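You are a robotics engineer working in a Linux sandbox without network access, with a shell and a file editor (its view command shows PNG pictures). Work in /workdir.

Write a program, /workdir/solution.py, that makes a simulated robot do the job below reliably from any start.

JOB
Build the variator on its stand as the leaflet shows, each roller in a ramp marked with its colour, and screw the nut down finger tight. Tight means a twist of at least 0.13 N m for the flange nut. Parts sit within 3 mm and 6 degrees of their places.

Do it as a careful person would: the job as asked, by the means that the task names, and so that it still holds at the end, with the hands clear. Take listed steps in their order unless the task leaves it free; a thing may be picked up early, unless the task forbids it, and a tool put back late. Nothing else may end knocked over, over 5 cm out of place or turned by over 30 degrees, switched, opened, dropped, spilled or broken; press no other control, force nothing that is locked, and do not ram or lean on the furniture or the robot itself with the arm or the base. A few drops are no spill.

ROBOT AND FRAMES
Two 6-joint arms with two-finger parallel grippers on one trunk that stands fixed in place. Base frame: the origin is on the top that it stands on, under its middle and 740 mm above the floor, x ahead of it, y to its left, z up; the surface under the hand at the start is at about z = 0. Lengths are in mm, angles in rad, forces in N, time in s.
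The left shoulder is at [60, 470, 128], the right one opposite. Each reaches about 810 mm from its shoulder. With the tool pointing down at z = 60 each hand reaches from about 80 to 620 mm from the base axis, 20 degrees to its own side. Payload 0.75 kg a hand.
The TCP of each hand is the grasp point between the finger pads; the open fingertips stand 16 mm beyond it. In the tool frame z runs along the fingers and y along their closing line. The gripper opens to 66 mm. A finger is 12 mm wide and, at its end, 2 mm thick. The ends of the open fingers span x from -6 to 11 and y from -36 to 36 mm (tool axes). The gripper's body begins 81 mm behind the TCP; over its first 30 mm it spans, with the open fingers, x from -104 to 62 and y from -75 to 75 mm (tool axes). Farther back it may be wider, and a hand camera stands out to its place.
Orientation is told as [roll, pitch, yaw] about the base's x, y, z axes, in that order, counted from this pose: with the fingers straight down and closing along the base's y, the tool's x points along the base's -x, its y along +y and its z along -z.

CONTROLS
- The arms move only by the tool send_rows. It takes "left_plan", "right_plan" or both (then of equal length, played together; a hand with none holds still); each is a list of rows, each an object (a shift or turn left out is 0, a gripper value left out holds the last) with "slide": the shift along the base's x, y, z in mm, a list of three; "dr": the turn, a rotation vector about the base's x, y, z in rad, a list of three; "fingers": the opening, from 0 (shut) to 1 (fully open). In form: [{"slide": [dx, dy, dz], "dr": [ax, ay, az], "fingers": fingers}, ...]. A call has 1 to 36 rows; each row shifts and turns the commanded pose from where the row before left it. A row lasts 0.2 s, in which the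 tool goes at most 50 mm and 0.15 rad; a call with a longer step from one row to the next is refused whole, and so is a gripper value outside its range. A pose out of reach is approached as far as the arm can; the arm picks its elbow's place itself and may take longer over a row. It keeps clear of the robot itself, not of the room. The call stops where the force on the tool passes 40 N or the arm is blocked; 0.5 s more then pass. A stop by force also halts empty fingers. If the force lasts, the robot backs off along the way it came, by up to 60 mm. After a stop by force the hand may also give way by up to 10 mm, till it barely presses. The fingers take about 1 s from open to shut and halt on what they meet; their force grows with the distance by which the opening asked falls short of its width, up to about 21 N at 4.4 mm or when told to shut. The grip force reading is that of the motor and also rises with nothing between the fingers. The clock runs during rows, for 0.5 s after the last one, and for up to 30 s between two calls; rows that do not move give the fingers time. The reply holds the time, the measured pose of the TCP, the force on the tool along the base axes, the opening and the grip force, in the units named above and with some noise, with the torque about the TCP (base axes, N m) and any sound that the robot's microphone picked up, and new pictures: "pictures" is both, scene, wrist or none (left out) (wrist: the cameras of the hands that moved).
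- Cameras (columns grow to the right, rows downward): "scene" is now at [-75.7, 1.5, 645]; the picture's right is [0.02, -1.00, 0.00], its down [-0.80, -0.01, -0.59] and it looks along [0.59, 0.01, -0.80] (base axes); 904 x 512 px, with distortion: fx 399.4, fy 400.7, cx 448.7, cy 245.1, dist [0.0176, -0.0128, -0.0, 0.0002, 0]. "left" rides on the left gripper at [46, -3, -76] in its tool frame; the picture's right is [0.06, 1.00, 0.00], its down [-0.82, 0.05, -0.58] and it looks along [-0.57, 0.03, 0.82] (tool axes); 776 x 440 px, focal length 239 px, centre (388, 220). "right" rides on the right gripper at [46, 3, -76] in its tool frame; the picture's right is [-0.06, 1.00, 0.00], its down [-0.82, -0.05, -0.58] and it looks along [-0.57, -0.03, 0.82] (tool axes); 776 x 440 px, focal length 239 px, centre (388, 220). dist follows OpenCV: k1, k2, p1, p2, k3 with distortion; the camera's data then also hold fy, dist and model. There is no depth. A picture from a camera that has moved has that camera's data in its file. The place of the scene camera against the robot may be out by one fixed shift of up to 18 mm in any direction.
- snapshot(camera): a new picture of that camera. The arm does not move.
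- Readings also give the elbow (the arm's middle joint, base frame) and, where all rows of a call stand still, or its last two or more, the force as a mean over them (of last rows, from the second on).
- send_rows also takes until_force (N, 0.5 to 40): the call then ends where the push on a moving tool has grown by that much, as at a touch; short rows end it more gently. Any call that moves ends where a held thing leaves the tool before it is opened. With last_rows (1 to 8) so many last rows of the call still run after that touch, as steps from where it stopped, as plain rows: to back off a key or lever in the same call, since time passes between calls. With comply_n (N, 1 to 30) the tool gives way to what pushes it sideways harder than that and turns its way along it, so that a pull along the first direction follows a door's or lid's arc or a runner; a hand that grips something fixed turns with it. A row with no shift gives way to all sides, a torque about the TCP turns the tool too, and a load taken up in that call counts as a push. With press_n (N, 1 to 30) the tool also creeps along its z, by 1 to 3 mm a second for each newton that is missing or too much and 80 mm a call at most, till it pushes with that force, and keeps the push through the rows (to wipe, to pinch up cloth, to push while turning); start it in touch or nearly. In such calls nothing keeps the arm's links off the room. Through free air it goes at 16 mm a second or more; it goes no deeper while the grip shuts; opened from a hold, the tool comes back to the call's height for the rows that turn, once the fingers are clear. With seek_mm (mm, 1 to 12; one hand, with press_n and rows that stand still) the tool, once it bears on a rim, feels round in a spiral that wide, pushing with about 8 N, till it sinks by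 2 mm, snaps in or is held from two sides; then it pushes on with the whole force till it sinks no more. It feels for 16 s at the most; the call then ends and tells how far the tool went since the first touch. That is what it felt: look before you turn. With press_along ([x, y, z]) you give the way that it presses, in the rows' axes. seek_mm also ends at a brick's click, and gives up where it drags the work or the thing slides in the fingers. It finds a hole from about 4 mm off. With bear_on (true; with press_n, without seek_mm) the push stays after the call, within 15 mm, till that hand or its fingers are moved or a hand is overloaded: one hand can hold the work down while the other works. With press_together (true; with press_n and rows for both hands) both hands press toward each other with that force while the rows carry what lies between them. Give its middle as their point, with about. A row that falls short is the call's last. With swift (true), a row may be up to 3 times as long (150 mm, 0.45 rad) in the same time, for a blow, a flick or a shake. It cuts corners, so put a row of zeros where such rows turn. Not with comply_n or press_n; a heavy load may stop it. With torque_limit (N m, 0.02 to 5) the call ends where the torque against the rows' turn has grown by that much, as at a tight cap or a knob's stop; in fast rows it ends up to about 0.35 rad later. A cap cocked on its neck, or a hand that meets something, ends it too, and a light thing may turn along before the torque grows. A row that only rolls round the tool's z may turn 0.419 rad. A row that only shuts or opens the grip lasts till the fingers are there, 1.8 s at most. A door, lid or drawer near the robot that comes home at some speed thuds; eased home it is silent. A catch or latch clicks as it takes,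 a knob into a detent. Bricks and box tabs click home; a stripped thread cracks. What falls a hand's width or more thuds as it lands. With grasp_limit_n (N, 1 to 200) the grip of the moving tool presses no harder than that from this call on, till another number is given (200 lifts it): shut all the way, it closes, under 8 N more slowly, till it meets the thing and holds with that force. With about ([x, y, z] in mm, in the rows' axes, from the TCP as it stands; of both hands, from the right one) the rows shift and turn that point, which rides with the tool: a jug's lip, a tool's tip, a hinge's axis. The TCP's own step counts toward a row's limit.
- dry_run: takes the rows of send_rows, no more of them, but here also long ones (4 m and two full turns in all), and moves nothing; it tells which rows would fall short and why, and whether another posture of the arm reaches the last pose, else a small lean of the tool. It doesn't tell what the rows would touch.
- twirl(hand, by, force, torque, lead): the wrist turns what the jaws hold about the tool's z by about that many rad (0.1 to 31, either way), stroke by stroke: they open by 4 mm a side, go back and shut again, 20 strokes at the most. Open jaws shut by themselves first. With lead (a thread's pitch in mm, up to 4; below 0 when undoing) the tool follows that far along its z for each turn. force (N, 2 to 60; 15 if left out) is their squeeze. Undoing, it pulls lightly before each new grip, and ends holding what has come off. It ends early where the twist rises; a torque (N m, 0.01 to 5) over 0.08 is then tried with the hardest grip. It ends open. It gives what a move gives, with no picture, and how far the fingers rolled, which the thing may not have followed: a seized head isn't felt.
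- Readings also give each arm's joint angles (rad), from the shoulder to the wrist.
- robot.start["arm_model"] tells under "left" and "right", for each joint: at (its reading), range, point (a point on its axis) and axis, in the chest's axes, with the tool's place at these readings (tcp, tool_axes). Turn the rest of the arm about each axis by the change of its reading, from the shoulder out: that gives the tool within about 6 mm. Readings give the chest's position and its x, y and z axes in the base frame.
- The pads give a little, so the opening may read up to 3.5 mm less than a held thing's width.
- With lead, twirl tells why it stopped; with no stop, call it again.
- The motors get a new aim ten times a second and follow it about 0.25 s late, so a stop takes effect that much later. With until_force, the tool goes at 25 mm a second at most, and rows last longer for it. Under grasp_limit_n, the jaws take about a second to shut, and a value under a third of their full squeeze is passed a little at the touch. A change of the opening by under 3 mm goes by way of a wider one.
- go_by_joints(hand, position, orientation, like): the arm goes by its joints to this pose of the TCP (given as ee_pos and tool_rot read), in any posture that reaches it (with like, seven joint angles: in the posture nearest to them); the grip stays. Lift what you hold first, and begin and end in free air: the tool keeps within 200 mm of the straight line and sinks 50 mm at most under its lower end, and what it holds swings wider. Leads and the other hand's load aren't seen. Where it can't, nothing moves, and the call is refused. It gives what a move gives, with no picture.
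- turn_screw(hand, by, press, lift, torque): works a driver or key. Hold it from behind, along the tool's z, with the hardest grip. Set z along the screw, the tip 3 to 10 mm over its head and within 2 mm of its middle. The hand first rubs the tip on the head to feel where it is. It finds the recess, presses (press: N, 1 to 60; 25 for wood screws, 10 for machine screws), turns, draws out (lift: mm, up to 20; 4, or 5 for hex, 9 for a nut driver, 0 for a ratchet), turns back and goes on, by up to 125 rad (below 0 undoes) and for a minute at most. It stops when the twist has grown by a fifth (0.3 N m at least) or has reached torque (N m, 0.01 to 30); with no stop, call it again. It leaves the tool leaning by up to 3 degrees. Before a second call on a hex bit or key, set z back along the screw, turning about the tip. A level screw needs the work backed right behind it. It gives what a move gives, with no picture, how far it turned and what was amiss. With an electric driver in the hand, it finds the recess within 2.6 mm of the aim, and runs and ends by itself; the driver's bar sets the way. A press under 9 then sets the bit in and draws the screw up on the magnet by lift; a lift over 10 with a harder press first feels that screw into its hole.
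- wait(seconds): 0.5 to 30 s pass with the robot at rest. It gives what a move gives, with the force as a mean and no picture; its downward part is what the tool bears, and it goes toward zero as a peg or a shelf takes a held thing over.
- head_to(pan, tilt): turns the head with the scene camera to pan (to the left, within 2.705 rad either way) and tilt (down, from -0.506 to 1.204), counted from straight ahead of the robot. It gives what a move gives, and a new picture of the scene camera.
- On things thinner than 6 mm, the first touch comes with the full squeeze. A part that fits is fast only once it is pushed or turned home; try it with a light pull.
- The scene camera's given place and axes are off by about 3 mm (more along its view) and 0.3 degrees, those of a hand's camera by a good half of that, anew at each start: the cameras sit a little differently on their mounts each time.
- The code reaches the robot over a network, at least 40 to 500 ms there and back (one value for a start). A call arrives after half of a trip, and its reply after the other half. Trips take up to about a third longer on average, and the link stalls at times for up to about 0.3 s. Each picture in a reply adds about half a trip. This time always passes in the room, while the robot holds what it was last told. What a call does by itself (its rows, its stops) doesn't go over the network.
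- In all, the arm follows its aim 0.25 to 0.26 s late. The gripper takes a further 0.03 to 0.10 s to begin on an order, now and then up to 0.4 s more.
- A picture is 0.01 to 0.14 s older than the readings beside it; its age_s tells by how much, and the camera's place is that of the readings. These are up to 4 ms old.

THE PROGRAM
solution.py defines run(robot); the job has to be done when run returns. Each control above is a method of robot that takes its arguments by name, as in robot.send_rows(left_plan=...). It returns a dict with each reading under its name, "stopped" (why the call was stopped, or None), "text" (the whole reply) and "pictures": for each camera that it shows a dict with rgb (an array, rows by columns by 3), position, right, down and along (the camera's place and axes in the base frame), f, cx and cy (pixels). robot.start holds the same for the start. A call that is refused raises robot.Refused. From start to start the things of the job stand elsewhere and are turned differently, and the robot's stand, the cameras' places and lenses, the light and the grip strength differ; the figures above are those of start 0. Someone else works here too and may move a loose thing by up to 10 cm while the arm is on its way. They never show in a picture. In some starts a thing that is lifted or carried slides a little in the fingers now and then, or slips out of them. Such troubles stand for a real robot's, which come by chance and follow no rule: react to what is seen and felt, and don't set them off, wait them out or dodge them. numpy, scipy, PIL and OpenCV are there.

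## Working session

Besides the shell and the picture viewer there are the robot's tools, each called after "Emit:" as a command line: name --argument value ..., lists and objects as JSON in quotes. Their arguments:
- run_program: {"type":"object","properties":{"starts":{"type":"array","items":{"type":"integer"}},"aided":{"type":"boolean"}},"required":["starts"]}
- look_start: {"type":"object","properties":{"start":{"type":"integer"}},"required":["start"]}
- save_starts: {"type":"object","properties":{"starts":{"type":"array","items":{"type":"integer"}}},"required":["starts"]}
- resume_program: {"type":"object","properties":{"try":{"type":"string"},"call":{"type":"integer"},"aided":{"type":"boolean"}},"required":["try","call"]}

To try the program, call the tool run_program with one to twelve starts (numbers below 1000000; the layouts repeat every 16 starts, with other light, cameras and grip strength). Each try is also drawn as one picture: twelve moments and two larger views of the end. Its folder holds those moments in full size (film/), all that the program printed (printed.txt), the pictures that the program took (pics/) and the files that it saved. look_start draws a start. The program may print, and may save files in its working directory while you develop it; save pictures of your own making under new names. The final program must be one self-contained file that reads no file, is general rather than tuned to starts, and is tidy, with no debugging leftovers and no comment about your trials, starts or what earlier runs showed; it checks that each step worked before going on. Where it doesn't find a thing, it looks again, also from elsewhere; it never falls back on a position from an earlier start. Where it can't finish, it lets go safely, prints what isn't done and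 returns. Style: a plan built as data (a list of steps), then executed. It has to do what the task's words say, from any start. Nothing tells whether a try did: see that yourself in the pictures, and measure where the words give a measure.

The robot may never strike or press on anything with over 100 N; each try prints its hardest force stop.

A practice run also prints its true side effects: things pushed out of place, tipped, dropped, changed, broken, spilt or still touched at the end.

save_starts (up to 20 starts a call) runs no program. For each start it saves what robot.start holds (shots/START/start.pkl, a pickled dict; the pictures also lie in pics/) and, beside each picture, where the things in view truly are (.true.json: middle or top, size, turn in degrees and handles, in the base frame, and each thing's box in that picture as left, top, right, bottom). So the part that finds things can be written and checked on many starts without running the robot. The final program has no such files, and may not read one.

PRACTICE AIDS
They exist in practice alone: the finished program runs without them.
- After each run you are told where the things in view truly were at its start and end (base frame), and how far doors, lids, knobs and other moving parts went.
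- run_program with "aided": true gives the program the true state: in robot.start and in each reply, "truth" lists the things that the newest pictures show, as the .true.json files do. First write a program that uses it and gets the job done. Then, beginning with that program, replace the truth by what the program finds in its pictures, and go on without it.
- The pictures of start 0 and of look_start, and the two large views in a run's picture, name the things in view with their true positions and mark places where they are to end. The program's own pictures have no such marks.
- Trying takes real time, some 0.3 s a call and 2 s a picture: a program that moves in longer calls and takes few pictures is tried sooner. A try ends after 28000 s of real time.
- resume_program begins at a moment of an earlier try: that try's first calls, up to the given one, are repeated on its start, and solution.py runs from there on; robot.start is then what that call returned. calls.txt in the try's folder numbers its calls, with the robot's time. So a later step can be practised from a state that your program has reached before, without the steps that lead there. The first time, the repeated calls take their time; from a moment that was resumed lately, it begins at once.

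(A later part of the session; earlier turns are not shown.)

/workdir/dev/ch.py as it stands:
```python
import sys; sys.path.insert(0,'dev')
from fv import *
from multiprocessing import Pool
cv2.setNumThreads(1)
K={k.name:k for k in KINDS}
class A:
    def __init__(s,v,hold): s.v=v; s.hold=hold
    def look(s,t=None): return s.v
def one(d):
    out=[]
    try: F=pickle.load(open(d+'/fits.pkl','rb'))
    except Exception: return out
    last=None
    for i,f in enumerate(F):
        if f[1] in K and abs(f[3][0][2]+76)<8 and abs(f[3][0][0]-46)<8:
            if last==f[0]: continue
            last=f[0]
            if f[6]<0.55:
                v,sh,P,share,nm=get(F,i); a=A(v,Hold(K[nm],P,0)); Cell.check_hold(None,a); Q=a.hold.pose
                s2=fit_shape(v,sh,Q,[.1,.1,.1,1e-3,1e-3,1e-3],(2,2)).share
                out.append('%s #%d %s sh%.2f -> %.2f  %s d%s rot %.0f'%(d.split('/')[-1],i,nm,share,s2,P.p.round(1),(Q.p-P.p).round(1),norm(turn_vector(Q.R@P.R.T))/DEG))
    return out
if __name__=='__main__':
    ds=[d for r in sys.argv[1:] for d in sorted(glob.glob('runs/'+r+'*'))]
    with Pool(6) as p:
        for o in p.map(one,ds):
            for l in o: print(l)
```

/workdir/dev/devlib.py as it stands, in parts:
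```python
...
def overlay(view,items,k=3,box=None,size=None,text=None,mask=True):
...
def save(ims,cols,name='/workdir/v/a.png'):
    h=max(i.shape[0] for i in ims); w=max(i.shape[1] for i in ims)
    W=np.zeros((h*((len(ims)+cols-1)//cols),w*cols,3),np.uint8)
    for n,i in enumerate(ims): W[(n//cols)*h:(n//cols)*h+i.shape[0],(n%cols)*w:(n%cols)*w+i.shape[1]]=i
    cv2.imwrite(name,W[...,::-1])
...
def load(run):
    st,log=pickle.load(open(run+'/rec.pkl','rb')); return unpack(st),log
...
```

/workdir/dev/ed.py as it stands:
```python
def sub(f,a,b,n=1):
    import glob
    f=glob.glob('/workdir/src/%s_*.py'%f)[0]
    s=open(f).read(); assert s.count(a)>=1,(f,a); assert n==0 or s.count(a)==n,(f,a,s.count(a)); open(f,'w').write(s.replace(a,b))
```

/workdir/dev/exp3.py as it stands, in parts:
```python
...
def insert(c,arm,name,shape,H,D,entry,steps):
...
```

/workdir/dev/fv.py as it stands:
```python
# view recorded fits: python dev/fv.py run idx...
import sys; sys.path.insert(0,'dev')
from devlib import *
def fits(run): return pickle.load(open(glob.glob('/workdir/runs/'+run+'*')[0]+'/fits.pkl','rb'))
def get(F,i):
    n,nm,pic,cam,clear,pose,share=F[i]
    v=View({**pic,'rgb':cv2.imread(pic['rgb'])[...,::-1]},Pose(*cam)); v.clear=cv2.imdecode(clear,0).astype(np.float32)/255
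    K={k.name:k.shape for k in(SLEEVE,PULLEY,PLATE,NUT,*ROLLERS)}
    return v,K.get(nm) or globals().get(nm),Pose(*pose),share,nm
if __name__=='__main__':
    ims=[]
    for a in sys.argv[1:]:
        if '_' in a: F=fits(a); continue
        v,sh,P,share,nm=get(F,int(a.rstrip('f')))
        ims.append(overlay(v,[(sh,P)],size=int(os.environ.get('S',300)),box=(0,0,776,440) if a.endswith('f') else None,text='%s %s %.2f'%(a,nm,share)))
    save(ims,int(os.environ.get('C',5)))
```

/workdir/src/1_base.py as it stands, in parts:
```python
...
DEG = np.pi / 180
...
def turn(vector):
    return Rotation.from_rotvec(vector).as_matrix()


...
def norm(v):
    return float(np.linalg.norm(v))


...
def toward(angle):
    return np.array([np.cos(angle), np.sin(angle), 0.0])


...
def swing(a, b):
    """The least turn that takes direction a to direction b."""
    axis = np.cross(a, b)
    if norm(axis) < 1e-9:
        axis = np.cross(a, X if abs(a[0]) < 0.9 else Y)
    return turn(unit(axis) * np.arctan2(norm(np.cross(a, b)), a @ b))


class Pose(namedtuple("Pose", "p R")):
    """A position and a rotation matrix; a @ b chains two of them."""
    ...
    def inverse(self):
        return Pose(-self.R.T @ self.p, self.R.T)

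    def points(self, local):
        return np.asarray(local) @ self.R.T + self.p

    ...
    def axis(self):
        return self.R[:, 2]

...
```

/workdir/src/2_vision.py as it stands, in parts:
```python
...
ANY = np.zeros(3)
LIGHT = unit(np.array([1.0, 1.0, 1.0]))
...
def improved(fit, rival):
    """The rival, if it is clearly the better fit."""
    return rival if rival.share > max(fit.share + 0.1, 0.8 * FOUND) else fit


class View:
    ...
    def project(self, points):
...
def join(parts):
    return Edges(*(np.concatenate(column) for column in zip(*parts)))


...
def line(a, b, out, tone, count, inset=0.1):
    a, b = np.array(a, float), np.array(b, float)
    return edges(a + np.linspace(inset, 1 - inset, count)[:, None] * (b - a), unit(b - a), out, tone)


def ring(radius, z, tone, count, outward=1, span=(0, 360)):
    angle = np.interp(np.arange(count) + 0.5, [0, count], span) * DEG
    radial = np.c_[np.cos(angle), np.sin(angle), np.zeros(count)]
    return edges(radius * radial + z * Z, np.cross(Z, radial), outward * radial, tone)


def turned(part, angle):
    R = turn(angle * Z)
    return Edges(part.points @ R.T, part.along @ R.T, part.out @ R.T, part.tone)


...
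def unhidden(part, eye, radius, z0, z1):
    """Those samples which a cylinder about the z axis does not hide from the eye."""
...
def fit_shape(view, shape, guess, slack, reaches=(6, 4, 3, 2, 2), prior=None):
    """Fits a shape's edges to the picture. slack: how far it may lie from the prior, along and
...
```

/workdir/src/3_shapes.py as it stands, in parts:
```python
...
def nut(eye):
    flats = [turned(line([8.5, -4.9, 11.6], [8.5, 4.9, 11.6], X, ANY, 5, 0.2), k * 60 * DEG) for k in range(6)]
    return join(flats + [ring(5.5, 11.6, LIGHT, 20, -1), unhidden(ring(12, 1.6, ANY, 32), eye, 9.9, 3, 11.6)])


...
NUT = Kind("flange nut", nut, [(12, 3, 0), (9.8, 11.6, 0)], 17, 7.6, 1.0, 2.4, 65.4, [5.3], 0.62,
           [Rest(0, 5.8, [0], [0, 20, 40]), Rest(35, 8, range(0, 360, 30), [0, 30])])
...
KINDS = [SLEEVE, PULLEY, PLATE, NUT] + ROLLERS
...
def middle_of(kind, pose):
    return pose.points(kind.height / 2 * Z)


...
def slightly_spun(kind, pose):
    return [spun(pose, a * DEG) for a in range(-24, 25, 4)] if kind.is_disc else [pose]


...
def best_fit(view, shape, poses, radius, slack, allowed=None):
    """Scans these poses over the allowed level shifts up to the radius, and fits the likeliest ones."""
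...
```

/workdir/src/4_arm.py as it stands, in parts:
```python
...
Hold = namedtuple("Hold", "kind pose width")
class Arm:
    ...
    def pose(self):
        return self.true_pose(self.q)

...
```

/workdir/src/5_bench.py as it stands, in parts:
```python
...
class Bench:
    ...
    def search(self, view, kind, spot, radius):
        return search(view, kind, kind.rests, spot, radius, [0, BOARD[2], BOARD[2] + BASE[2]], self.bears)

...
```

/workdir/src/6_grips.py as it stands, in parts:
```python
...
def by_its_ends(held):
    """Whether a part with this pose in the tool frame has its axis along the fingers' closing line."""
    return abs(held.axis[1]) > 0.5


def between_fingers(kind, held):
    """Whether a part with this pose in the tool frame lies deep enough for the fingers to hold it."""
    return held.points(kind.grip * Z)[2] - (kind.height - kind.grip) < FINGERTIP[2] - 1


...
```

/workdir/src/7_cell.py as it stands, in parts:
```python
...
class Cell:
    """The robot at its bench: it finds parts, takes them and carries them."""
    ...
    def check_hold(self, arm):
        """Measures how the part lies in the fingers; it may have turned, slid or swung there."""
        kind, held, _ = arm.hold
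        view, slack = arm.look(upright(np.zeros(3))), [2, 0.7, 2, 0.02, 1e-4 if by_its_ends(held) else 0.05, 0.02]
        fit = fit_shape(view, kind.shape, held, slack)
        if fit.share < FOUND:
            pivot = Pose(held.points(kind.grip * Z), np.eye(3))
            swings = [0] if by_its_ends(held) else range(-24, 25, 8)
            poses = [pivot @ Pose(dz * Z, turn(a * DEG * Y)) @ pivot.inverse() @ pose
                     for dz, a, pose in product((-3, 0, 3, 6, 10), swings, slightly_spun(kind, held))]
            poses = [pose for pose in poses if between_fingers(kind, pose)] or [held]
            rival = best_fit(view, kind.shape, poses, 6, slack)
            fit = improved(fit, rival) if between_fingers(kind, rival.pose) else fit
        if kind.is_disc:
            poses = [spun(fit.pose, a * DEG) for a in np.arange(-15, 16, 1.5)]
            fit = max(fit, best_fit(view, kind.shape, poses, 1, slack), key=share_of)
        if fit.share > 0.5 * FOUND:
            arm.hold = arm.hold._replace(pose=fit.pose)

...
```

```bash
cd /workdir && cat v/ch.txt | cut -c1-130; python - <<'E'
import pickle,glob
F=pickle.load(open(glob.glob('/workdir/runs/027_start127*')[0]+'/fits.pkl','rb'))
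print(F[111][3][0])
E
```

```text
024_start100 #34 red roller sh0.47 -> 0.47  [ 2.5 -6.6 14.4] d[-0. -0. -0.] rot 0
024_start102 #84 green roller sh0.53 -> 0.53  [ 2.5 -6.7 14.9] d[-0. -0.  0.] rot 0
024_start104 #76 green roller sh0.50 -> 0.50  [ 2.9 -6.5 14.4] d[-0.   0.1  0.1] rot 0
024_start106 #17 sleeve sh0.44 -> 0.52  [ 3.1 -0.2 35.9] d[-0.1 -0.  -0.6] rot 1
024_start108 #78 green roller sh0.50 -> 0.45  [ 3.4 -6.4 14.5] d[-0.   0.1  0. ] rot 0
024_start109 #46 red roller sh0.50 -> 0.56  [ 3.1 -6.6 13.8] d[ 0.   0.  -0.1] rot 0
024_start109 #57 red roller sh0.50 -> 0.50  [ 2.6 -6.6 13.7] d[-0. -0. -0.] rot 0
024_start109 #93 green roller sh0.53 -> 0.61  [ 2.3 -6.5 14.3] d[-2.4  1.   6.2] rot 0
024_start110 #29 sleeve sh0.47 -> 0.49  [ 4.4 -0.1 38.9] d[0.1 0.  0.4] rot 0
024_start39 #81 green roller sh0.50 -> 0.50  [ 3.1 -6.8 14.8] d[-0.  0.  0.] rot 0
025_start117 #93 green roller sh0.52 -> 0.52  [ 3.8 -6.6 15.6] d[-0.   0.   0.1] rot 0
025_start118 #110 green roller sh0.53 -> 0.58  [ 3.4 -6.4 14.4] d[-0.   0.1  0.1] rot 0
026_start120 #28 pulley sh0.41 -> 0.94  [ 1.2  0.  39.7] d[ 1.2 -0.   2. ] rot 3
026_start120 #37 pulley sh0.17 -> 0.91  [ 3.5  0.2 35.6] d[ 1.6 -1.   7.2] rot 11
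026_start120 #41 pulley sh0.12 -> 0.89  [ 3.1 -0.1 35.1] d[3.  0.2 6.4] rot 12
026_start120 #44 pulley sh0.13 -> 0.92  [ 3.6 -0.2 36.2] d[2.7 0.3 5.1] rot 12
027_start122 #22 sleeve sh0.35 -> 0.95  [ 4.1  0.4 39.9] d[-1.8 -0.2 -1.7] rot 1
027_start123 #74 green roller sh0.47 -> 0.89  [ 2.9 -6.7 14.7] d[-1.3  0.4  3.1] rot 0
027_start124 #72 red roller sh0.53 -> 0.58  [ 2.7 -6.5 15. ] d[-0.   0.   0.1] rot 0
027_start126 #30 sleeve sh0.49 -> 0.51  [ 3.2 -0.1 39.3] d[ 0.1 -0.   0.2] rot 0
027_start126 #59 red roller sh0.53 -> 0.50  [ 3.7 -6.8 14.6] d[-0. -0. -0.] rot 0
027_start126 #68 red roller sh0.47 -> 0.47  [ 3.  -6.6 13.9] d[ 0.   0.  -0.1] rot 0
027_start126 #78 green roller sh0.50 -> 0.50  [ 1.4 -6.6 14.5] d[-0.  0.  0.] rot 0
027_start126 #96 green roller sh0.42 -> 0.42  [ 2.6 -6.8 14.8] d[-0. -0.  0.] rot 0
027_start127 #72 green roller sh0.50 -> 0.56  [ 3.1 -6.6 14.7] d[-0.   0.   0.1] rot 0
027_start131 #69 red roller sh0.50 -> 0.50  [ 3.3 -6.7 14.8] d[-0. -0.  0.] rot 0
027_start131 #96 green roller sh0.50 -> 0.50  [ 3.1 -6.8 14.5] d[-0. -0.  0.] rot 0
027_start132 #20 sleeve sh0.53 -> 0.53  [ 3.6  0.1 37.8] d[ 0.1 -0.  -0. ] rot 0
027_start132 #39 red roller sh0.53 -> 0.53  [ 2.2 -6.7 15.2] d[-0.   0.   0.1] rot 0
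027_start132 #57 red roller sh0.47 -> 0.47  [ 2.2 -6.6 14.1] d[-0.  0.  0.] rot 0
027_start132 #60 red roller sh0.53 -> 0.53  [ 2.2 -6.6 14.2] d[ 0. -0. -0.] rot 0
027_start132 #69 green roller sh0.44 -> 0.44  [ 3.1 -6.6 14.3] d[-0.   0.1  0. ] rot 0
[ 44.83331119   1.85396272 -74.73326809]
```

```bash
cd /workdir && sed -i "s/^K={k.name:k for k in KINDS}/K={'nut':NUT,'plate':PLATE,'flange nut':NUT,'ramp plate':PLATE}/; s/Pool(6)/Pool(2)/; s/f\[6\]<0.55/f[6]<0.7/" dev/ch.py && timeout 550 python dev/ch.py 022 023 024 025 026 027 > v/ch.txt; cat v/ch.txt | cut -c1-130
```

```text
022_start33 #116 nut sh0.69 -> 0.71  [-0.1  0.3 21.9] d[-0.3 -0.   0.5] rot 0
022_start36 #117 nut sh0.63 -> 0.74  [ 0.4 -0.2 22.7] d[-0.6 -0.   1. ] rot 1
022_start36 #119 nut sh0.67 -> 0.67  [ 0.1 -0.1 22.5] d[-0.1 -0.   0.1] rot 1
022_start38 #134 nut sh0.69 -> 0.67  [ 1.4 -0.4 22.3] d[-0.1 -0.   0.2] rot 0
022_start40 #121 nut sh0.56 -> 0.60  [ 0.6 -0.  19.1] d[ 0.1  0.1 -0.3] rot 0
022_start44 #106 plate sh0.70 -> 0.70  [ 2.4 -0.1 29.7] d[ 0. -0. -0.] rot 0
022_start44 #122 nut sh0.63 -> 0.63  [-0.  -0.2 19.3] d[ 0.1 -0.  -0.1] rot 0
023_start34 #121 nut sh0.58 -> 0.63  [ 1.3 -0.4 20.3] d[-0.1 -0.1  0.2] rot 0
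023_start34 #123 nut sh0.66 -> 0.59  [ 1.5 -0.1 20. ] d[ 0.1  0.1 -0.4] rot 0
023_start37 #121 nut sh0.53 -> 0.53  [ 0.8  0.1 21. ] d[-0.  0.  0.] rot 0
023_start45 #99 plate sh0.52 -> 0.73  [ 3.6 -0.2 30. ] d[-0.   0.1  0. ] rot 5
023_start45 #102 plate sh0.67 -> 0.65  [ 3.6 -0.  30.1] d[ 0.  -0.   0.1] rot 0
023_start63 #101 plate sh0.47 -> 0.70  [ 7.2 -0.  32.4] d[0. 0. 0.] rot 5
023_start63 #116 nut sh0.69 -> 0.75  [ 0.4 -0.1 22.5] d[-0.3 -0.1  0.5] rot 0
024_start100 #87 plate sh0.47 -> 0.72  [ 4.  -0.1 30.3] d[-0.   0.1  0.1] rot 12
024_start100 #113 nut sh0.47 -> 0.50  [ 2.1 -0.  21. ] d[ 0.  -0.   0.1] rot 1
024_start100 #116 nut sh0.50 -> 0.50  [ 2.2  0.  21. ] d[ 0. -0.  0.] rot 0
024_start101 #118 nut sh0.61 -> 0.61  [ 0.6 -0.  21.5] d[-0.2 -0.   0.3] rot 1
024_start101 #120 nut sh0.64 -> 0.59  [ 0.5 -0.1 21.6] d[0.1 0.  0. ] rot 1
024_start102 #115 plate sh0.65 -> 0.65  [ 2.9 -0.  30.9] d[-0.  0. -0.] rot 0
024_start104 #117 nut sh0.67 -> 0.77  [-0.4 -0.2 21.9] d[-0.2 -0.1  0.4] rot 0
024_start106 #121 nut sh0.67 -> 0.72  [ 0.5  0.1 24. ] d[-0.2 -0.1  0.7] rot 0
024_start108 #107 plate sh0.63 -> 0.61  [ 3.1 -0.1 30.2] d[0. 0. 0.] rot 0
024_start108 #110 plate sh0.61 -> 0.59  [ 3.2  0.  29.9] d[ 0.   0.  -0.1] rot 0
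024_start108 #121 nut sh0.67 -> 0.67  [ 1.4 -0.  20.5] d[ 0.1  0.  -0.2] rot 0
024_start108 #123 nut sh0.56 -> 0.56  [ 1.5  0.  20.2] d[ 0.1  0.  -0. ] rot 0
024_start109 #103 plate sh0.68 -> 0.67  [ 3.4 -0.  30. ] d[ 0.  0. -0.] rot 0
024_start109 #115 nut sh0.69 -> 0.64  [ 0.1  0.1 23.3] d[-0.3 -0.1  0.5] rot 0
024_start109 #117 nut sh0.67 -> 0.69  [-0.1 -0.1 23.8] d[-0.  -0.   0.2] rot 1
024_start110 #124 nut sh0.60 -> 0.60  [ 0.9 -0.1 20.1] d[ 0.1 -0.  -0.1] rot 0
024_start110 #126 nut sh0.67 -> 0.71  [ 1.3 -0.  18.9] d[ 0.2  0.  -0.4] rot 0
024_start112 #130 nut sh0.64 -> 0.64  [-0.5 -0.2 21.4] d[-0.2  0.   0.6] rot 0
024_start39 #110 plate sh0.61 -> 0.59  [ 3.4  0.  30.8] d[-0.  -0.1 -0. ] rot 0
024_start39 #121 nut sh0.56 -> 0.62  [-0.3 -0.1 22. ] d[-0.3 -0.1  1.1] rot 1
024_start39 #123 nut sh0.60 -> 0.60  [-0.7 -0.2 22.8] d[-0.1 -0.   0.3] rot 0
024_start41 #121 nut sh0.45 -> 0.84  [ 2.2 -0.1 21.4] d[-6.6 -0.3  2.8] rot 8
024_start43 #118 nut sh0.67 -> 0.67  [ 0.7 -0.  19.4] d[ 0.2  0.  -0.3] rot 0
025_start113 #135 nut sh0.64 -> 0.71  [ 0.8 -0.2 21. ] d[ 0.1  0.  -0.3] rot 0
025_start120 #110 plate sh0.51 -> 0.77  [ 3.1 -0.1 32.2] d[-0.   0.1  0.7] rot 5
026_start114 #110 plate sh0.68 -> 0.69  [ 3.2 -0.2 29.3] d[-0.  -0.1  0.1] rot 0
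026_start116 #106 nut sh0.64 -> 0.66  [ 0.2 -0.3 20.9] d[-0.2 -0.   0.2] rot 1
026_start118 #138 nut sh0.38 -> 0.75  [ 2.  -0.1 23. ] d[-3.6 -0.2 -1.2] rot 0
026_start119 #146 nut sh0.67 -> 0.72  [-0.3 -0.  23.7] d[-0.3 -0.1  1. ] rot 1
027_start123 #124 nut sh0.67 -> 0.69  [ 1.   0.1 22.1] d[-0.4 -0.1  0.6] rot 1
027_start123 #126 nut sh0.67 -> 0.67  [ 0.7  0.1 22.3] d[-0.1 -0.   0.2] rot 0
027_start124 #106 plate sh0.68 -> 0.68  [ 3.2 -0.1 31.4] d[-0.   0.1 -0. ] rot 0
027_start124 #109 plate sh0.66 -> 0.67  [ 3.3 -0.1 31.4] d[-0.  0. -0.] rot 0
027_start124 #121 nut sh0.67 -> 0.70  [ 1.2  0.1 21.8] d[ 0.1 -0.  -0.1] rot 0
027_start124 #123 nut sh0.61 -> 0.63  [ 1.6  0.1 21.2] d[ 0.3  0.  -0.2] rot 2
027_start125 #119 nut sh0.57 -> 0.63  [ 0.1 -0.2 22.3] d[-0.4 -0.1  0.8] rot 0
027_start125 #121 nut sh0.67 -> 0.63  [-0.3 -0.3 22.7] d[-0.2  0.   0.2] rot 1
027_start126 #125 nut sh0.65 -> 0.69  [ 0.6 -0.1 20.5] d[ 0.1 -0.  -0.1] rot 0
027_start126 #127 nut sh0.56 -> 0.59  [ 0.7 -0.1 20. ] d[ 0.   0.  -0.1] rot 0
027_start126 #129 nut sh0.67 -> 0.67  [ 1.1 -0.1 19.7] d[ 0.2 -0.1 -0.4] rot 0
027_start127 #111 nut sh0.49 -> 0.69  [ 0.1  0.  20.7] d[-0.7  0.   0.1] rot 0
027_start127 #114 nut sh0.53 -> 0.57  [-4.7 -0.2 31.6] d[-0.  -0.  -0.1] rot 0
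027_start130 #99 plate sh0.69 -> 0.71  [ 2.8 -0.2 29.2] d[-0. -0. -0.] rot 0
027_start131 #114 plate sh0.69 -> 0.69  [ 3.2 -0.2 29.7] d[ 0. -0. -0.] rot 0
027_start131 #127 nut sh0.65 -> 0.67  [ 0.9  0.1 21. ] d[0.1 0.  0.1] rot 1
027_start131 #129 nut sh0.68 -> 0.75  [-0.2  0.  22. ] d[-0.3 -0.1  0.5] rot 0
027_start132 #97 plate sh0.68 -> 0.68  [ 3.3  0.  30.2] d[-0.  0. -0.] rot 0
027_start132 #100 plate sh0.69 -> 0.70  [ 3.4  0.1 30.1] d[ 0.  -0.1 -0. ] rot 0
027_start132 #122 nut sh0.26 -> 0.60  [ 1.5  0.2 22.7] d[-3.8 -0.8 -2.9] rot 16
027_start132 #125 nut sh0.66 -> 0.66  [-2.3 -0.3 20.3] d[ 0.2  0.1 -0.5] rot 0
```

```bash
cd /workdir && cat > /tmp/t.py <<'E'
import sys; sys.path.insert(0,'dev')
from ch import *
ims=[]
for run,i in (('024_start41',121),('027_start132',122),('026_start118',138),('027_start127',111)):
    F=fits(run); v,sh,P,share,nm=get(F,i); _,_,P2,s2,_=get(F,i+1)
    a=A(v,Hold(NUT,P,0)); Cell.check_hold(None,a); Q=a.hold.pose
    c=v.project(P.points(8*Z)); box=(int(c[0]-55),int(c[1]-45),int(c[0]+55),int(c[1]+65))
    print(run,P.p,P2.p,round(s2,2),P2.tilt/DEG,Q.p,Q.tilt/DEG)
    ims+=[overlay(v,[],box=box,size=380,text=run,mask=False),overlay(v,[(sh,P2)],box=box,size=380,text='old'),overlay(v,[(sh,Q)],box=box,size=380,text='new')]
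save(ims,3)
E
python /tmp/t.py; grep -n -A12 "#122" runs/024_start41*/out.txt | cut -c1-150 | head -30
```

```text
024_start41 [ 2.17 -0.1  21.41] [-2.88 -0.29 22.29] 0.78 174.1048313579199 [-4.46 -0.37 24.22] 171.50353986682134
027_start132 [ 1.5   0.24 22.68] [-2.85 -0.56 21.14] 0.53 165.27550196459683 [-2.27 -0.58 19.73] 164.29470867416813
026_start118 [ 2.   -0.06 22.95] [-1.49 -0.24 21.81] 0.82 179.03099568590426 [-1.64 -0.27 21.77] 179.21920739147566
027_start127 [ 0.13  0.04 20.65] [-4.77 -0.11 31.69] 0.7 164.21898145206634 [-0.58  0.05 20.76] 179.1991981936141
280: 460 268      #122 nut fit[-2.9 -0.3 22.3]<t6 y30> sh0.78 n45 d [-1.  -0.3  4.4]
281- 463 269    #123 covered_pulley fit[287.4 -58.2  53.3]<t0 y34> sh0.81 n211 d [ 0.1 -0.2  0.1]
282- 463 269    line_up  5.30
283- 463 269      #124 nut fit[-2.5 -0.2 22.3]<t4 y30> sh0.78 n45 d [ 0.4  0.  -0. ]
284- 463 269      #125 covered_pulley fit[287.4 -58.2  53.3]<t0 y34> sh0.82 n211 d [-0. -0.  0.]
285- 466 271      settle ->  [-0.  -0.1  0.5]
286- 466 271    lower [287.4 -58.2  82.4]<t0 y34> -3.00
287- 468 272    lower ->  gap 2.1 [([295.0, -62.0, 95.0], 155.0, 3)]
288- 474 274    roll ->  q 2.79 lag 0.009 twist 0.04 z 105.4
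289- 476 276    set_fingers ->  30 w 29.8
290- 476 276  nut_is_on
291- 479 277    #126 covered_pulley fit[287.4 -57.9  53. ]<t0 y34> sh0.83 n298 d [-0.1  0.3 -0.3]
292- 479 277    #127 nut fit[286.6 -58.   82.5]<t0 y50> sh0.93 n71 d [-0.7 -0.1  7.7]
```

View /workdir/v/a.png

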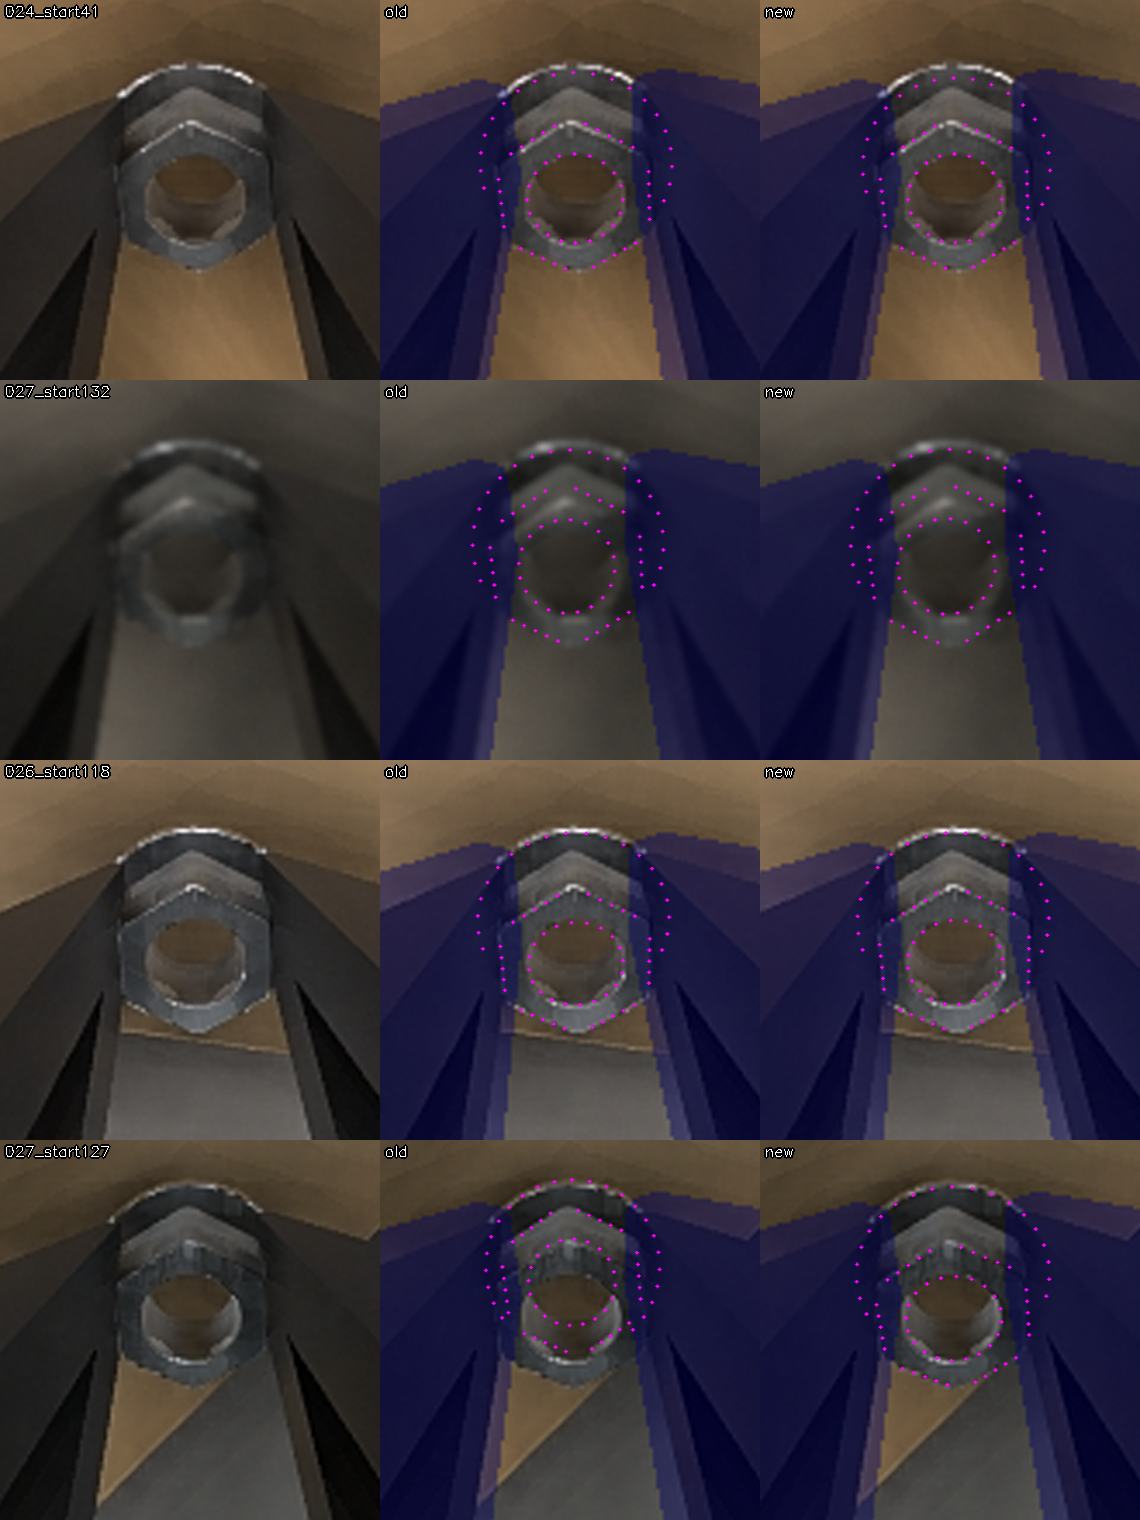

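```bash
cd /workdir && cat > /tmp/t2.py <<'E'
import sys; sys.path.insert(0,'dev')
from ch import *
def mk(foot,tone):
    def shape(eye):
        flats=[]
        for k in range(6):
            a=k*60*DEG
            flats.append(turned(line([8.5,-4.9,11.6],[8.5,4.9,11.6],X,ANY,5,0.2),a))
            if foot and eye@toward(a)>8.5+foot*abs(eye[2]-2.4): flats.append(turned(line([8.5,-4.9,2.4],[8.5,4.9,2.4],X,ANY,5,0.2),a))
        return join(flats+[ring(5.5,11.6,tone,20,-1),unhidden(ring(12,1.6,ANY,32),eye,9.9,3,11.6)])
    return shape
V={'base':mk(0,LIGHT),'any':mk(0,ANY),'foot':mk(0.15,LIGHT),'foot+any':mk(0.15,ANY)}
def one(d):
    out=[]
    try: F=pickle.load(open(d+'/fits.pkl','rb'))
    except Exception: return out
    last=None; prev=None
    for i,f in enumerate(F):
        if f[1] in('nut','flange nut'):
            inhand=abs(f[3][0][2]+76)<8 and abs(f[3][0][0]-46)<8
            if inhand and last!=f[0] or not inhand and f[6]>0.55:
                last=f[0]; v,sh,P,share,nm=get(F,i)
                if inhand:
                    P=Pose(np.array([1.0,0,21.7]),swing(P.axis,-Z)@P.R); sl=[2,.7,2,.02,.05,.02]
                else: sl=[3,3,3,.03,.03,.2]
                r=[fit_shape(v,s,P,sl) for s in V.values()]
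                out.append((d[5:],i,'hand' if inhand else 'shaft' if P.p[2]>60 else 'table',[(x.share,*x.pose.p,np.arcsin(x.pose.axis[0])/DEG) for x in r]))
    return out
if __name__=='__main__':
    ds=[d for r in ('024','026','027') for d in sorted(glob.glob('runs/'+r+'*'))]
    with Pool(2) as p: R=sum(p.map(one,ds),[])
    for w in('hand','table','shaft'):
        a=np.array([r[3] for r in R if r[2]==w]); print(w,len(a))
        for k,n in enumerate(V):
            print('  ',n,'share',np.percentile(a[:,k,0],[2,10,50]),*(('x',np.percentile(a[:,k,1],[5,25,50,75,95]),'z',np.percentile(a[:,k,3],[5,25,50,75,95]),'t',np.percentile(a[:,k,4],[5,50,95])) if w=='hand' else ()))
E
python /tmp/t2.py
```

```text
hand 81
   base share [0.3  0.47 0.67] x [-0.52 -0.06  0.58  1.01  1.75] z [20.53 21.36 22.21 22.74 23.34] t [-1.48 -0.57  1.11]
   any share [0.36 0.61 0.76] x [-0.58  0.16  0.73  1.19  1.94] z [20.39 21.1  21.71 22.42 23.25] t [-1.47 -0.28  1.52]
   foot share [0.32 0.51 0.65] x [0.07 0.52 0.99 1.42 2.14] z [20.44 20.97 21.43 22.03 23.19] t [-1.96 -0.46  0.97]
   foot+any share [0.4  0.56 0.78] x [0.14 0.65 1.07 1.54 2.22] z [20.4  20.8  21.23 21.78 22.7 ] t [-1.62 -0.41  1.39]
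table 162
   base share [0.54 0.6  0.94]
   any share [0.55 0.62 0.94]
   foot share [0.51 0.6  0.93]
   foot+any share [0.5  0.6  0.93]
shaft 275
   base share [0.76 0.79 0.86]
   any share [0.76 0.79 0.86]
   foot share [0.74 0.79 0.86]
   foot+any share [0.75 0.79 0.86]
```

```bash
cd /workdir && sed -n 1,221p src/5_bench.py | grep -n "def search" -A22; cat > /tmp/t3.py <<'E'
import sys; sys.path.insert(0,'dev'); sys.path.insert(0,'/tmp')
from t2 import *
def one(d):
    out=[]
    try: F=pickle.load(open(d+'/fits.pkl','rb'))
    except Exception: return out
    seen=set()
    for i,f in enumerate(F):
        inhand=abs(f[3][0][2]+76)<8 and abs(f[3][0][0]-46)<8
        if inhand or f[6]<0.62: continue
        nm=f[1]
        if nm in('sleeve','red roller','flange nut') and f[5][0][2]<50 and nm not in seen:
            seen.add(nm); v,sh,P,share,nm=get(F,i); kind={k.name:k for k in KINDS}[nm]; m=middle_of(kind,P)
            r=[search(v,NUT._replace(shape=V[k]),NUT.rests,m,14 if nm=='sleeve' else 48,[10.0 if m[2]>9+min(kind.radius,kind.height/2) else 0.0]).share for k in('base','foot+any')]
            out.append((nm,share,*r))
    return out
if __name__=='__main__':
    ds=[d for r in ('024','026','027') for d in sorted(glob.glob('runs/'+r+'*'))]
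    with Pool(2) as p: R=sum(p.map(one,ds),[])
    for w in('sleeve','red roller','flange nut'):
        a=np.array([r[1:] for r in R if r[0]==w]); print(w,len(a)); print(np.sort(a,0).T)
E
timeout 550 python /tmp/t3.py
```

```text
119:    def search(self, view, kind, spot, radius):
120-        return search(view, kind, kind.rests, spot, radius, [0, BOARD[2], BOARD[2] + BASE[2]], self.bears)
121-
122-    def others(self, spot):
123-        return [post for post in self.parts if spot is None or norm(flat(post.p - spot)) > SAME_SPOT]
124-
125-    def forget(self, kind, spot):
126-        self.parts = self.others(spot)
127-        self.spots[kind.name] = [s for s in self.spots[kind.name] if norm(flat(s - spot)) > SAME_SPOT]
128-
129-    def note(self, kind, pose):
130-        spot = middle_of(kind, pose)
131-        self.forget(kind, spot)
132-        self.spots[kind.name].insert(0, spot)
133-        radius = kind.radius if stands(pose) else np.hypot(kind.radius, kind.height / 2)
134-        self.parts.append(Post(spot, radius, pose.points(cylinder(kind.radius, kind.height))[:, 2].max()))
135-
136-    def peaks(self, score, least, apart, count):
137-        """The places where the score is highest."""
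138-        score, found = score.copy(), []
139-        while len(found) < count and score.max() > least:
140-            found.append(self.area[np.unravel_index(score.argmax(), score.shape)])
141-            score[np.linalg.norm(self.area - found[-1], axis=2) < apart] = 0
sleeve 32
[[0.66 0.67 0.69 0.7  0.73 0.74 0.74 0.74 0.75 0.76 0.76 0.78 0.78 0.79 0.79 0.79 0.8  0.8  0.8  0.8  0.81 0.82 0.83 0.83 0.83 0.83 0.84 0.84 0.84 0.84 0.89 0.91]
 [0.39 0.42 0.43 0.44 0.44 0.46 0.46 0.47 0.47 0.48 0.49 0.49 0.49 0.5  0.5  0.51 0.51 0.51 0.52 0.52 0.52 0.54 0.54 0.55 0.55 0.56 0.56 0.56 0.6  0.6  0.6  0.61]
 [0.41 0.44 0.44 0.45 0.48 0.49 0.49 0.49 0.51 0.51 0.52 0.52 0.52 0.53 0.54 0.54 0.54 0.54 0.55 0.55 0.55 0.57 0.57 0.58 0.58 0.59 0.6  0.6  0.6  0.61 0.64 0.71]]
red roller 31
[[0.7  0.7  0.71 0.73 0.73 0.75 0.75 0.75 0.77 0.79 0.79 0.79 0.8  0.8  0.8  0.82 0.82 0.82 0.82 0.82 0.84 0.86 0.86 0.86 0.86 0.88 0.89 0.91 0.93 0.98 0.98]
 [0.4  0.42 0.43 0.44 0.45 0.46 0.46 0.46 0.46 0.48 0.48 0.49 0.49 0.49 0.51 0.51 0.52 0.52 0.52 0.52 0.53 0.54 0.56 0.56 0.58 0.58 0.6  0.61 0.61 0.61 0.62]
 [0.38 0.4  0.41 0.42 0.43 0.44 0.45 0.46 0.46 0.46 0.47 0.47 0.48 0.48 0.48 0.48 0.48 0.48 0.48 0.48 0.48 0.51 0.51 0.52 0.52 0.52 0.52 0.53 0.55 0.57 0.59]]
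flange nut 31
[[0.62 0.79 0.81 0.86 0.88 0.9  0.9  0.9  0.92 0.92 0.92 0.92 0.92 0.93 0.94 0.94 0.94 0.95 0.96 0.97 0.97 0.99 0.99 1.   1.   1.   1.   1.   1.   1.   1.  ]
 [0.56 0.76 0.79 0.86 0.86 0.88 0.89 0.9  0.9  0.92 0.92 0.92 0.93 0.93 0.93 0.93 0.93 0.94 0.94 0.96 0.96 0.97 0.97 0.99 0.99 0.99 0.99 0.99 1.   1.   1.  ]
 [0.63 0.63 0.83 0.87 0.87 0.87 0.89 0.9  0.9  0.91 0.91 0.92 0.92 0.93 0.93 0.95 0.95 0.95 0.95 0.96 0.96 0.96 0.96 0.97 0.98 0.98 0.98 0.99 0.99 1.   1.  ]]
```

```bash
cd /workdir && sed -i 's/print(np.sort(a,0).T)/print(np.sort(a[:,:1]-a[:,1:],0).T[:,:10])/; s/for w in(.sleeve.,.red roller.,.flange nut.)/for w in("sleeve",)/; s/if nm in(.sleeve.,.red roller.,.flange nut.)/if nm in("sleeve",)/; s/(.024.,.026.,.027.)/("020","021","022","023","024","025","026","027")/' /tmp/t3.py && timeout 550 python /tmp/t3.py
```

```text
sleeve 58
[[ 0.09  0.12  0.14  0.15  0.15  0.16  0.17  0.17  0.18  0.19]
 [-0.01  0.03  0.09  0.12  0.14  0.15  0.16  0.17  0.17  0.18]]
```

```bash
cd /workdir && python - <<'E'
import sys; sys.path.insert(0,'dev')
from ed import sub
sub(3,'''    flats = [turned(line([8.5, -4.9, 11.6], [8.5, 4.9, 11.6], X, ANY, 5, 0.2), k * 60 * DEG) for k in range(6)]
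    return join(flats + [ring(5.5, 11.6, LIGHT, 20, -1), unhidden(ring(12, 1.6, ANY, 32), eye, 9.9, 3, 11.6)])
''','''    """From as near as the fingertips, the feet of its flats show too, and its bore need not be dark."""
    near = norm(eye) < 120
    parts = [ring(5.5, 11.6, ANY if near else LIGHT, 20, -1), unhidden(ring(12, 1.6, ANY, 32), eye, 9.9, 3, 11.6)]
    for angle in np.arange(6) * 60 * DEG:
        heights = [11.6, 2.4] if near and eye @ toward(angle) > 22 else [11.6]
        parts += [turned(line([8.5, -4.9, z], [8.5, 4.9, z], X, ANY, 5, 0.2), angle) for z in heights]
    return join(parts)
''')
sub(7,'''            swings = [0] if by_its_ends(held) else range(-24, 25, 8)
            poses = [pivot @ Pose(dz * Z, turn(a * DEG * Y)) @ pivot.inverse() @ pose
                     for dz, a, pose in product((-3, 0, 3, 6, 10), swings, slightly_spun(kind, held))]
            poses = [pose for pose in poses if between_fingers(kind, pose)] or [held]
            rival = best_fit(view, kind.shape, poses, 6, slack)
            fit = improved(fit, rival) if between_fingers(kind, rival.pose) else fit
''','''            for swings in [[0]] if by_its_ends(held) else [[0], [-24, -16, -8, 8, 16, 24]]:
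                poses = [pivot @ Pose(dz * Z, turn(a * DEG * Y)) @ pivot.inverse() @ pose
                         for dz, a, pose in product((-3, 0, 3, 6, 10), swings, slightly_spun(kind, held))]
                poses = [pose for pose in poses if between_fingers(kind, pose)] or [held]
                rival = best_fit(view, kind.shape, poses, 6, slack)
                fit = improved(fit, rival) if between_fingers(kind, rival.pose) else fit
''')
E
python /tmp/t.py; sed -i "s/^K={.*/K={**{k.name:k for k in KINDS},'nut':NUT,'plate':PLATE}/; s/f\[6\]<0.7/f[6]<0.5/" dev/ch.py;  timeout 500 python dev/ch.py 02 | cut -c1-120
```

```text
024_start41 [ 2.17 -0.1  21.41] [-2.88 -0.29 22.29] 0.78 174.1048313579199 [ 2.38 -0.07 21.07] 179.15913543867734
027_start132 [ 1.5   0.24 22.68] [-2.85 -0.56 21.14] 0.53 165.27550196459683 [ 0.17  0.19 19.7 ] 179.81154365946682
026_start118 [ 2.   -0.06 22.95] [-1.49 -0.24 21.81] 0.82 179.03099568590426 [ 2.   -0.08 23.18] 179.82527183493008
027_start127 [ 0.13  0.04 20.65] [-4.77 -0.11 31.69] 0.7 164.21898145206634 [-0.4  -0.01 20.65] 178.79080616009435
022_start32 #100 green roller sh0.20 -> 0.79  [ 3.3 -6.7 14. ] d[-0.1 -0.1  0.3] rot 0
022_start33 #76 green roller sh0.22 -> 0.67  [ 3.1 -6.6 14.5] d[-0.1  0.   0.1] rot 0
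022_start34 #72 green roller sh0.06 -> 0.74  [ 3.  -6.6 14. ] d[-1.1 -0.5  2.9] rot 0
022_start34 #85 green roller sh0.05 -> 0.60  [ 3.6 -6.7 16.2] d[-0.2 -0.1 -0.2] rot 0
022_start34 #88 green roller sh0.00 -> 0.60  [ 3.8 -6.6 16.3] d[-5.4  1.1 -2.8] rot 0
022_start34 #90 green roller sh0.00 -> 0.53  [ 3.8 -6.6 16.3] d[-5.3  0.5 -3.5] rot 0
022_start34 #93 green roller sh0.00 -> 0.72  [ 3.7 -6.6 16.3] d[6.4 0.7 0.2] rot 0
022_start34 #95 green roller sh0.00 -> 0.53  [ 3.8 -6.6 16.3] d[-5.6  1.1 -3.5] rot 0
022_start34 #98 green roller sh0.00 -> 0.67  [ 3.8 -6.6 16.3] d[2.6 0.7 2.9] rot 0
022_start34 #100 green roller sh0.00 -> 0.00  [ 3.8 -6.6 16.3] d[0. 0. 0.] rot 0
022_start34 #107 green roller sh0.00 -> 0.44  [ 2.5 -6.7 14.7] d[-0.3  0.  -0.1] rot 0
022_start34 #110 green roller sh0.00 -> 0.35  [ 3.1 -6.7 15. ] d[ 0.3 -0.2  0.2] rot 0
022_start34 #112 green roller sh0.00 -> 0.55  [ 2.8 -6.7 14.8] d[-3.6 -2.1 -2.7] rot 0
022_start34 #114 green roller sh0.00 -> 0.38  [ 2.8 -6.7 14.8] d[-1.  -0.  -0.4] rot 0
022_start34 #117 green roller sh0.00 -> 0.56  [ 2.8 -6.7 14.8] d[ 3.  -1.   6.3] rot 0
022_start34 #119 green roller sh0.00 -> 0.00  [ 2.8 -6.7 14.8] d[0. 0. 0.] rot 0
022_start34 #122 green roller sh0.00 -> 0.43  [ 2.8 -6.7 14.8] d[-3.7 -2.1 -2.6] rot 0
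022_start34 #124 green roller sh0.00 -> 0.00  [ 2.8 -6.7 14.8] d[0. 0. 0.] rot 0
022_start34 #131 green roller sh0.10 -> 0.55  [ 3.9 -6.9 15.6] d[-0.2 -0.  -0.1] rot 0
022_start34 #134 green roller sh0.00 -> 0.47  [ 4.2 -6.9 15.7] d[-1.9  0.  -0.6] rot 0
022_start34 #136 green roller sh0.00 -> 0.46  [ 4.2 -6.9 15.7] d[1.4 1.1 6.1] rot 0
022_start34 #138 green roller sh0.00 -> 0.44  [ 4.1 -6.9 15.6] d[-5.3  2.1 -0.1] rot 0
022_start34 #142 green roller sh0.00 -> 0.62  [ 4.2 -6.9 15.7] d[ 2.7 -0.1  5.9] rot 0
022_start34 #144 green roller sh0.09 -> 0.68  [ 4.3 -6.9 15.7] d[5.3 0.  6.2] rot 0
022_start34 #147 green roller sh0.00 -> 0.10  [ 4.1 -6.9 15.7] d[0. 0. 0.] rot 0
022_start34 #149 green roller sh0.00 -> 0.00  [ 4.2 -6.9 15.7] d[0. 0. 0.] rot 0
022_start34 #156 green roller sh0.27 -> 0.67  [ 4.3 -6.6 15.8] d[-0.2  0.  -0.1] rot 0
022_start34 #159 green roller sh0.00 -> 0.61  [ 4.3 -6.6 15.8] d[-0.5  0.5  6. ] rot 0
022_start34 #161 green roller sh0.05 -> 0.58  [ 4.6 -6.6 15.9] d[-4.8  2.1 -3.1] rot 0
022_start34 #165 green roller sh0.00 -> 0.62  [ 4.3 -6.7 15.8] d[ 3.  -0.   5.8] rot 0
022_start34 #167 green roller sh0.09 -> 0.23  [ 4.2 -6.7 15.8] d[0. 0. 0.] rot 0
022_start36 #62 green roller sh0.28 -> 0.72  [ 3.4 -6.6 14.2] d[-0.1 -0.   0.2] rot 0
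022_start36 #81 green roller sh0.30 -> 0.60  [ 3.9 -6.9 14.4] d[-0. -0. -0.] rot 0
022_start36 #84 green roller sh0.00 -> 0.62  [ 3.9 -6.9 14.4] d[-0.  -0.1 -0. ] rot 0
022_start38 #93 green roller sh0.21 -> 0.64  [ 2.6 -6.7 13.8] d[-0. -0.  0.] rot 0
022_start38 #112 green roller sh0.24 -> 0.94  [ 3.  -6.6 14.3] d[-0.  -0.1  0.1] rot 0
022_start40 #78 green roller sh0.05 -> 0.70  [ 3.5 -6.8 15.6] d[ 0.  -0.1  0. ] rot 0
022_start40 #97 green roller sh0.22 -> 0.61  [ 2.9 -6.7 14.4] d[ 0.  -0.  -0.1] rot 0
022_start42 #15 sleeve sh0.38 -> 0.83  [ 2.4  0.3 38.6] d[-2.  -0.1 -1.7] rot 1
022_start42 #80 green roller sh0.22 -> 0.63  [ 3.2 -6.6 14.3] d[-0.1  0.1  0.2] rot 0
022_start44 #76 green roller sh0.26 -> 0.63  [ 3.2 -6.6 14.8] d[-0.   0.   0.1] rot 0
022_start44 #96 green roller sh0.25 -> 0.75  [ 3.5 -6.7 14.9] d[-0.  -0.   0.2] rot 0
022_start44 #99 green roller sh0.00 -> 0.79  [ 3.6 -6.7 15. ] d[-0.2 -0.  -0.2] rot 0
023_start37 #23 sleeve sh0.36 -> 0.96  [ 2.9 -0.1 38.4] d[-1.8  0.1 -1.9] rot 1
023_start45 #45 red roller sh0.48 -> 0.52  [ 3.8 -6.8 15. ] d[-0. -0. -0.] rot 0
023_start63 #72 green roller sh0.47 -> 0.47  [ 2.6 -6.6 14.1] d[-0. -0.  0.] rot 0
023_start63 #101 plate sh0.47 -> 0.70  [ 7.2 -0.  32.4] d[0. 0. 0.] rot 5
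024_start100 #34 red roller sh0.47 -> 0.47  [ 2.5 -6.6 14.4] d[-0. -0. -0.] rot 0
024_start100 #87 plate sh0.47 -> 0.71  [ 4.  -0.1 30.3] d[-0.1  0.2  0.1] rot 12
024_start100 #113 nut sh0.47 -> 0.70  [ 2.1 -0.  21. ] d[-0.   0.1 -0.1] rot 0
024_start106 #17 sleeve sh0.44 -> 0.52  [ 3.1 -0.2 35.9] d[-0.1 -0.  -0.6] rot 1
024_start110 #29 sleeve sh0.47 -> 0.49  [ 4.4 -0.1 38.9] d[0.1 0.  0.4] rot 0
024_start41 #121 nut sh0.45 -> 0.58  [ 2.2 -0.1 21.4] d[ 0.2  0.  -0.3] rot 0
026_start118 #138 nut sh0.38 -> 0.63  [ 2.  -0.1 23. ] d[ 0.  -0.   0.2] rot 0
026_start120 #28 pulley sh0.41 -> 0.94  [ 1.2  0.  39.7] d[ 1.2 -0.   2. ] rot 3
026_start120 #37 pulley sh0.17 -> 0.91  [ 3.5  0.2 35.6] d[ 1.6 -0.9  7.2] rot 11
026_start120 #41 pulley sh0.12 -> 0.89  [ 3.1 -0.1 35.1] d[3.  0.2 6.4] rot 12
026_start120 #44 pulley sh0.13 -> 0.93  [ 3.6 -0.2 36.2] d[2.7 0.3 5.1] rot 12
027_start122 #22 sleeve sh0.35 -> 0.93  [ 4.1  0.4 39.9] d[-1.8 -0.2 -1.7] rot 1
027_start123 #74 green roller sh0.47 -> 0.89  [ 2.9 -6.7 14.7] d[-1.3  0.4  3.1] rot 0
027_start126 #30 sleeve sh0.49 -> 0.51  [ 3.2 -0.1 39.3] d[ 0.1 -0.   0.2] rot 0
027_start126 #68 red roller sh0.47 -> 0.47  [ 3.  -6.6 13.9] d[ 0.   0.  -0.1] rot 0
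027_start126 #96 green roller sh0.42 -> 0.42  [ 2.6 -6.8 14.8] d[-0. -0.  0.] rot 0
027_start127 #111 nut sh0.49 -> 0.78  [ 0.1  0.  20.7] d[-0.5 -0.  -0. ] rot 0
027_start132 #57 red roller sh0.47 -> 0.47  [ 2.2 -6.6 14.1] d[-0.  0.  0.] rot 0
027_start132 #69 green roller sh0.44 -> 0.44  [ 3.1 -6.6 14.3] d[-0.   0.1  0. ] rot 0
027_start132 #122 nut sh0.26 -> 0.59  [ 1.5  0.2 22.7] d[-1.3 -0.  -3. ] rot 0
```

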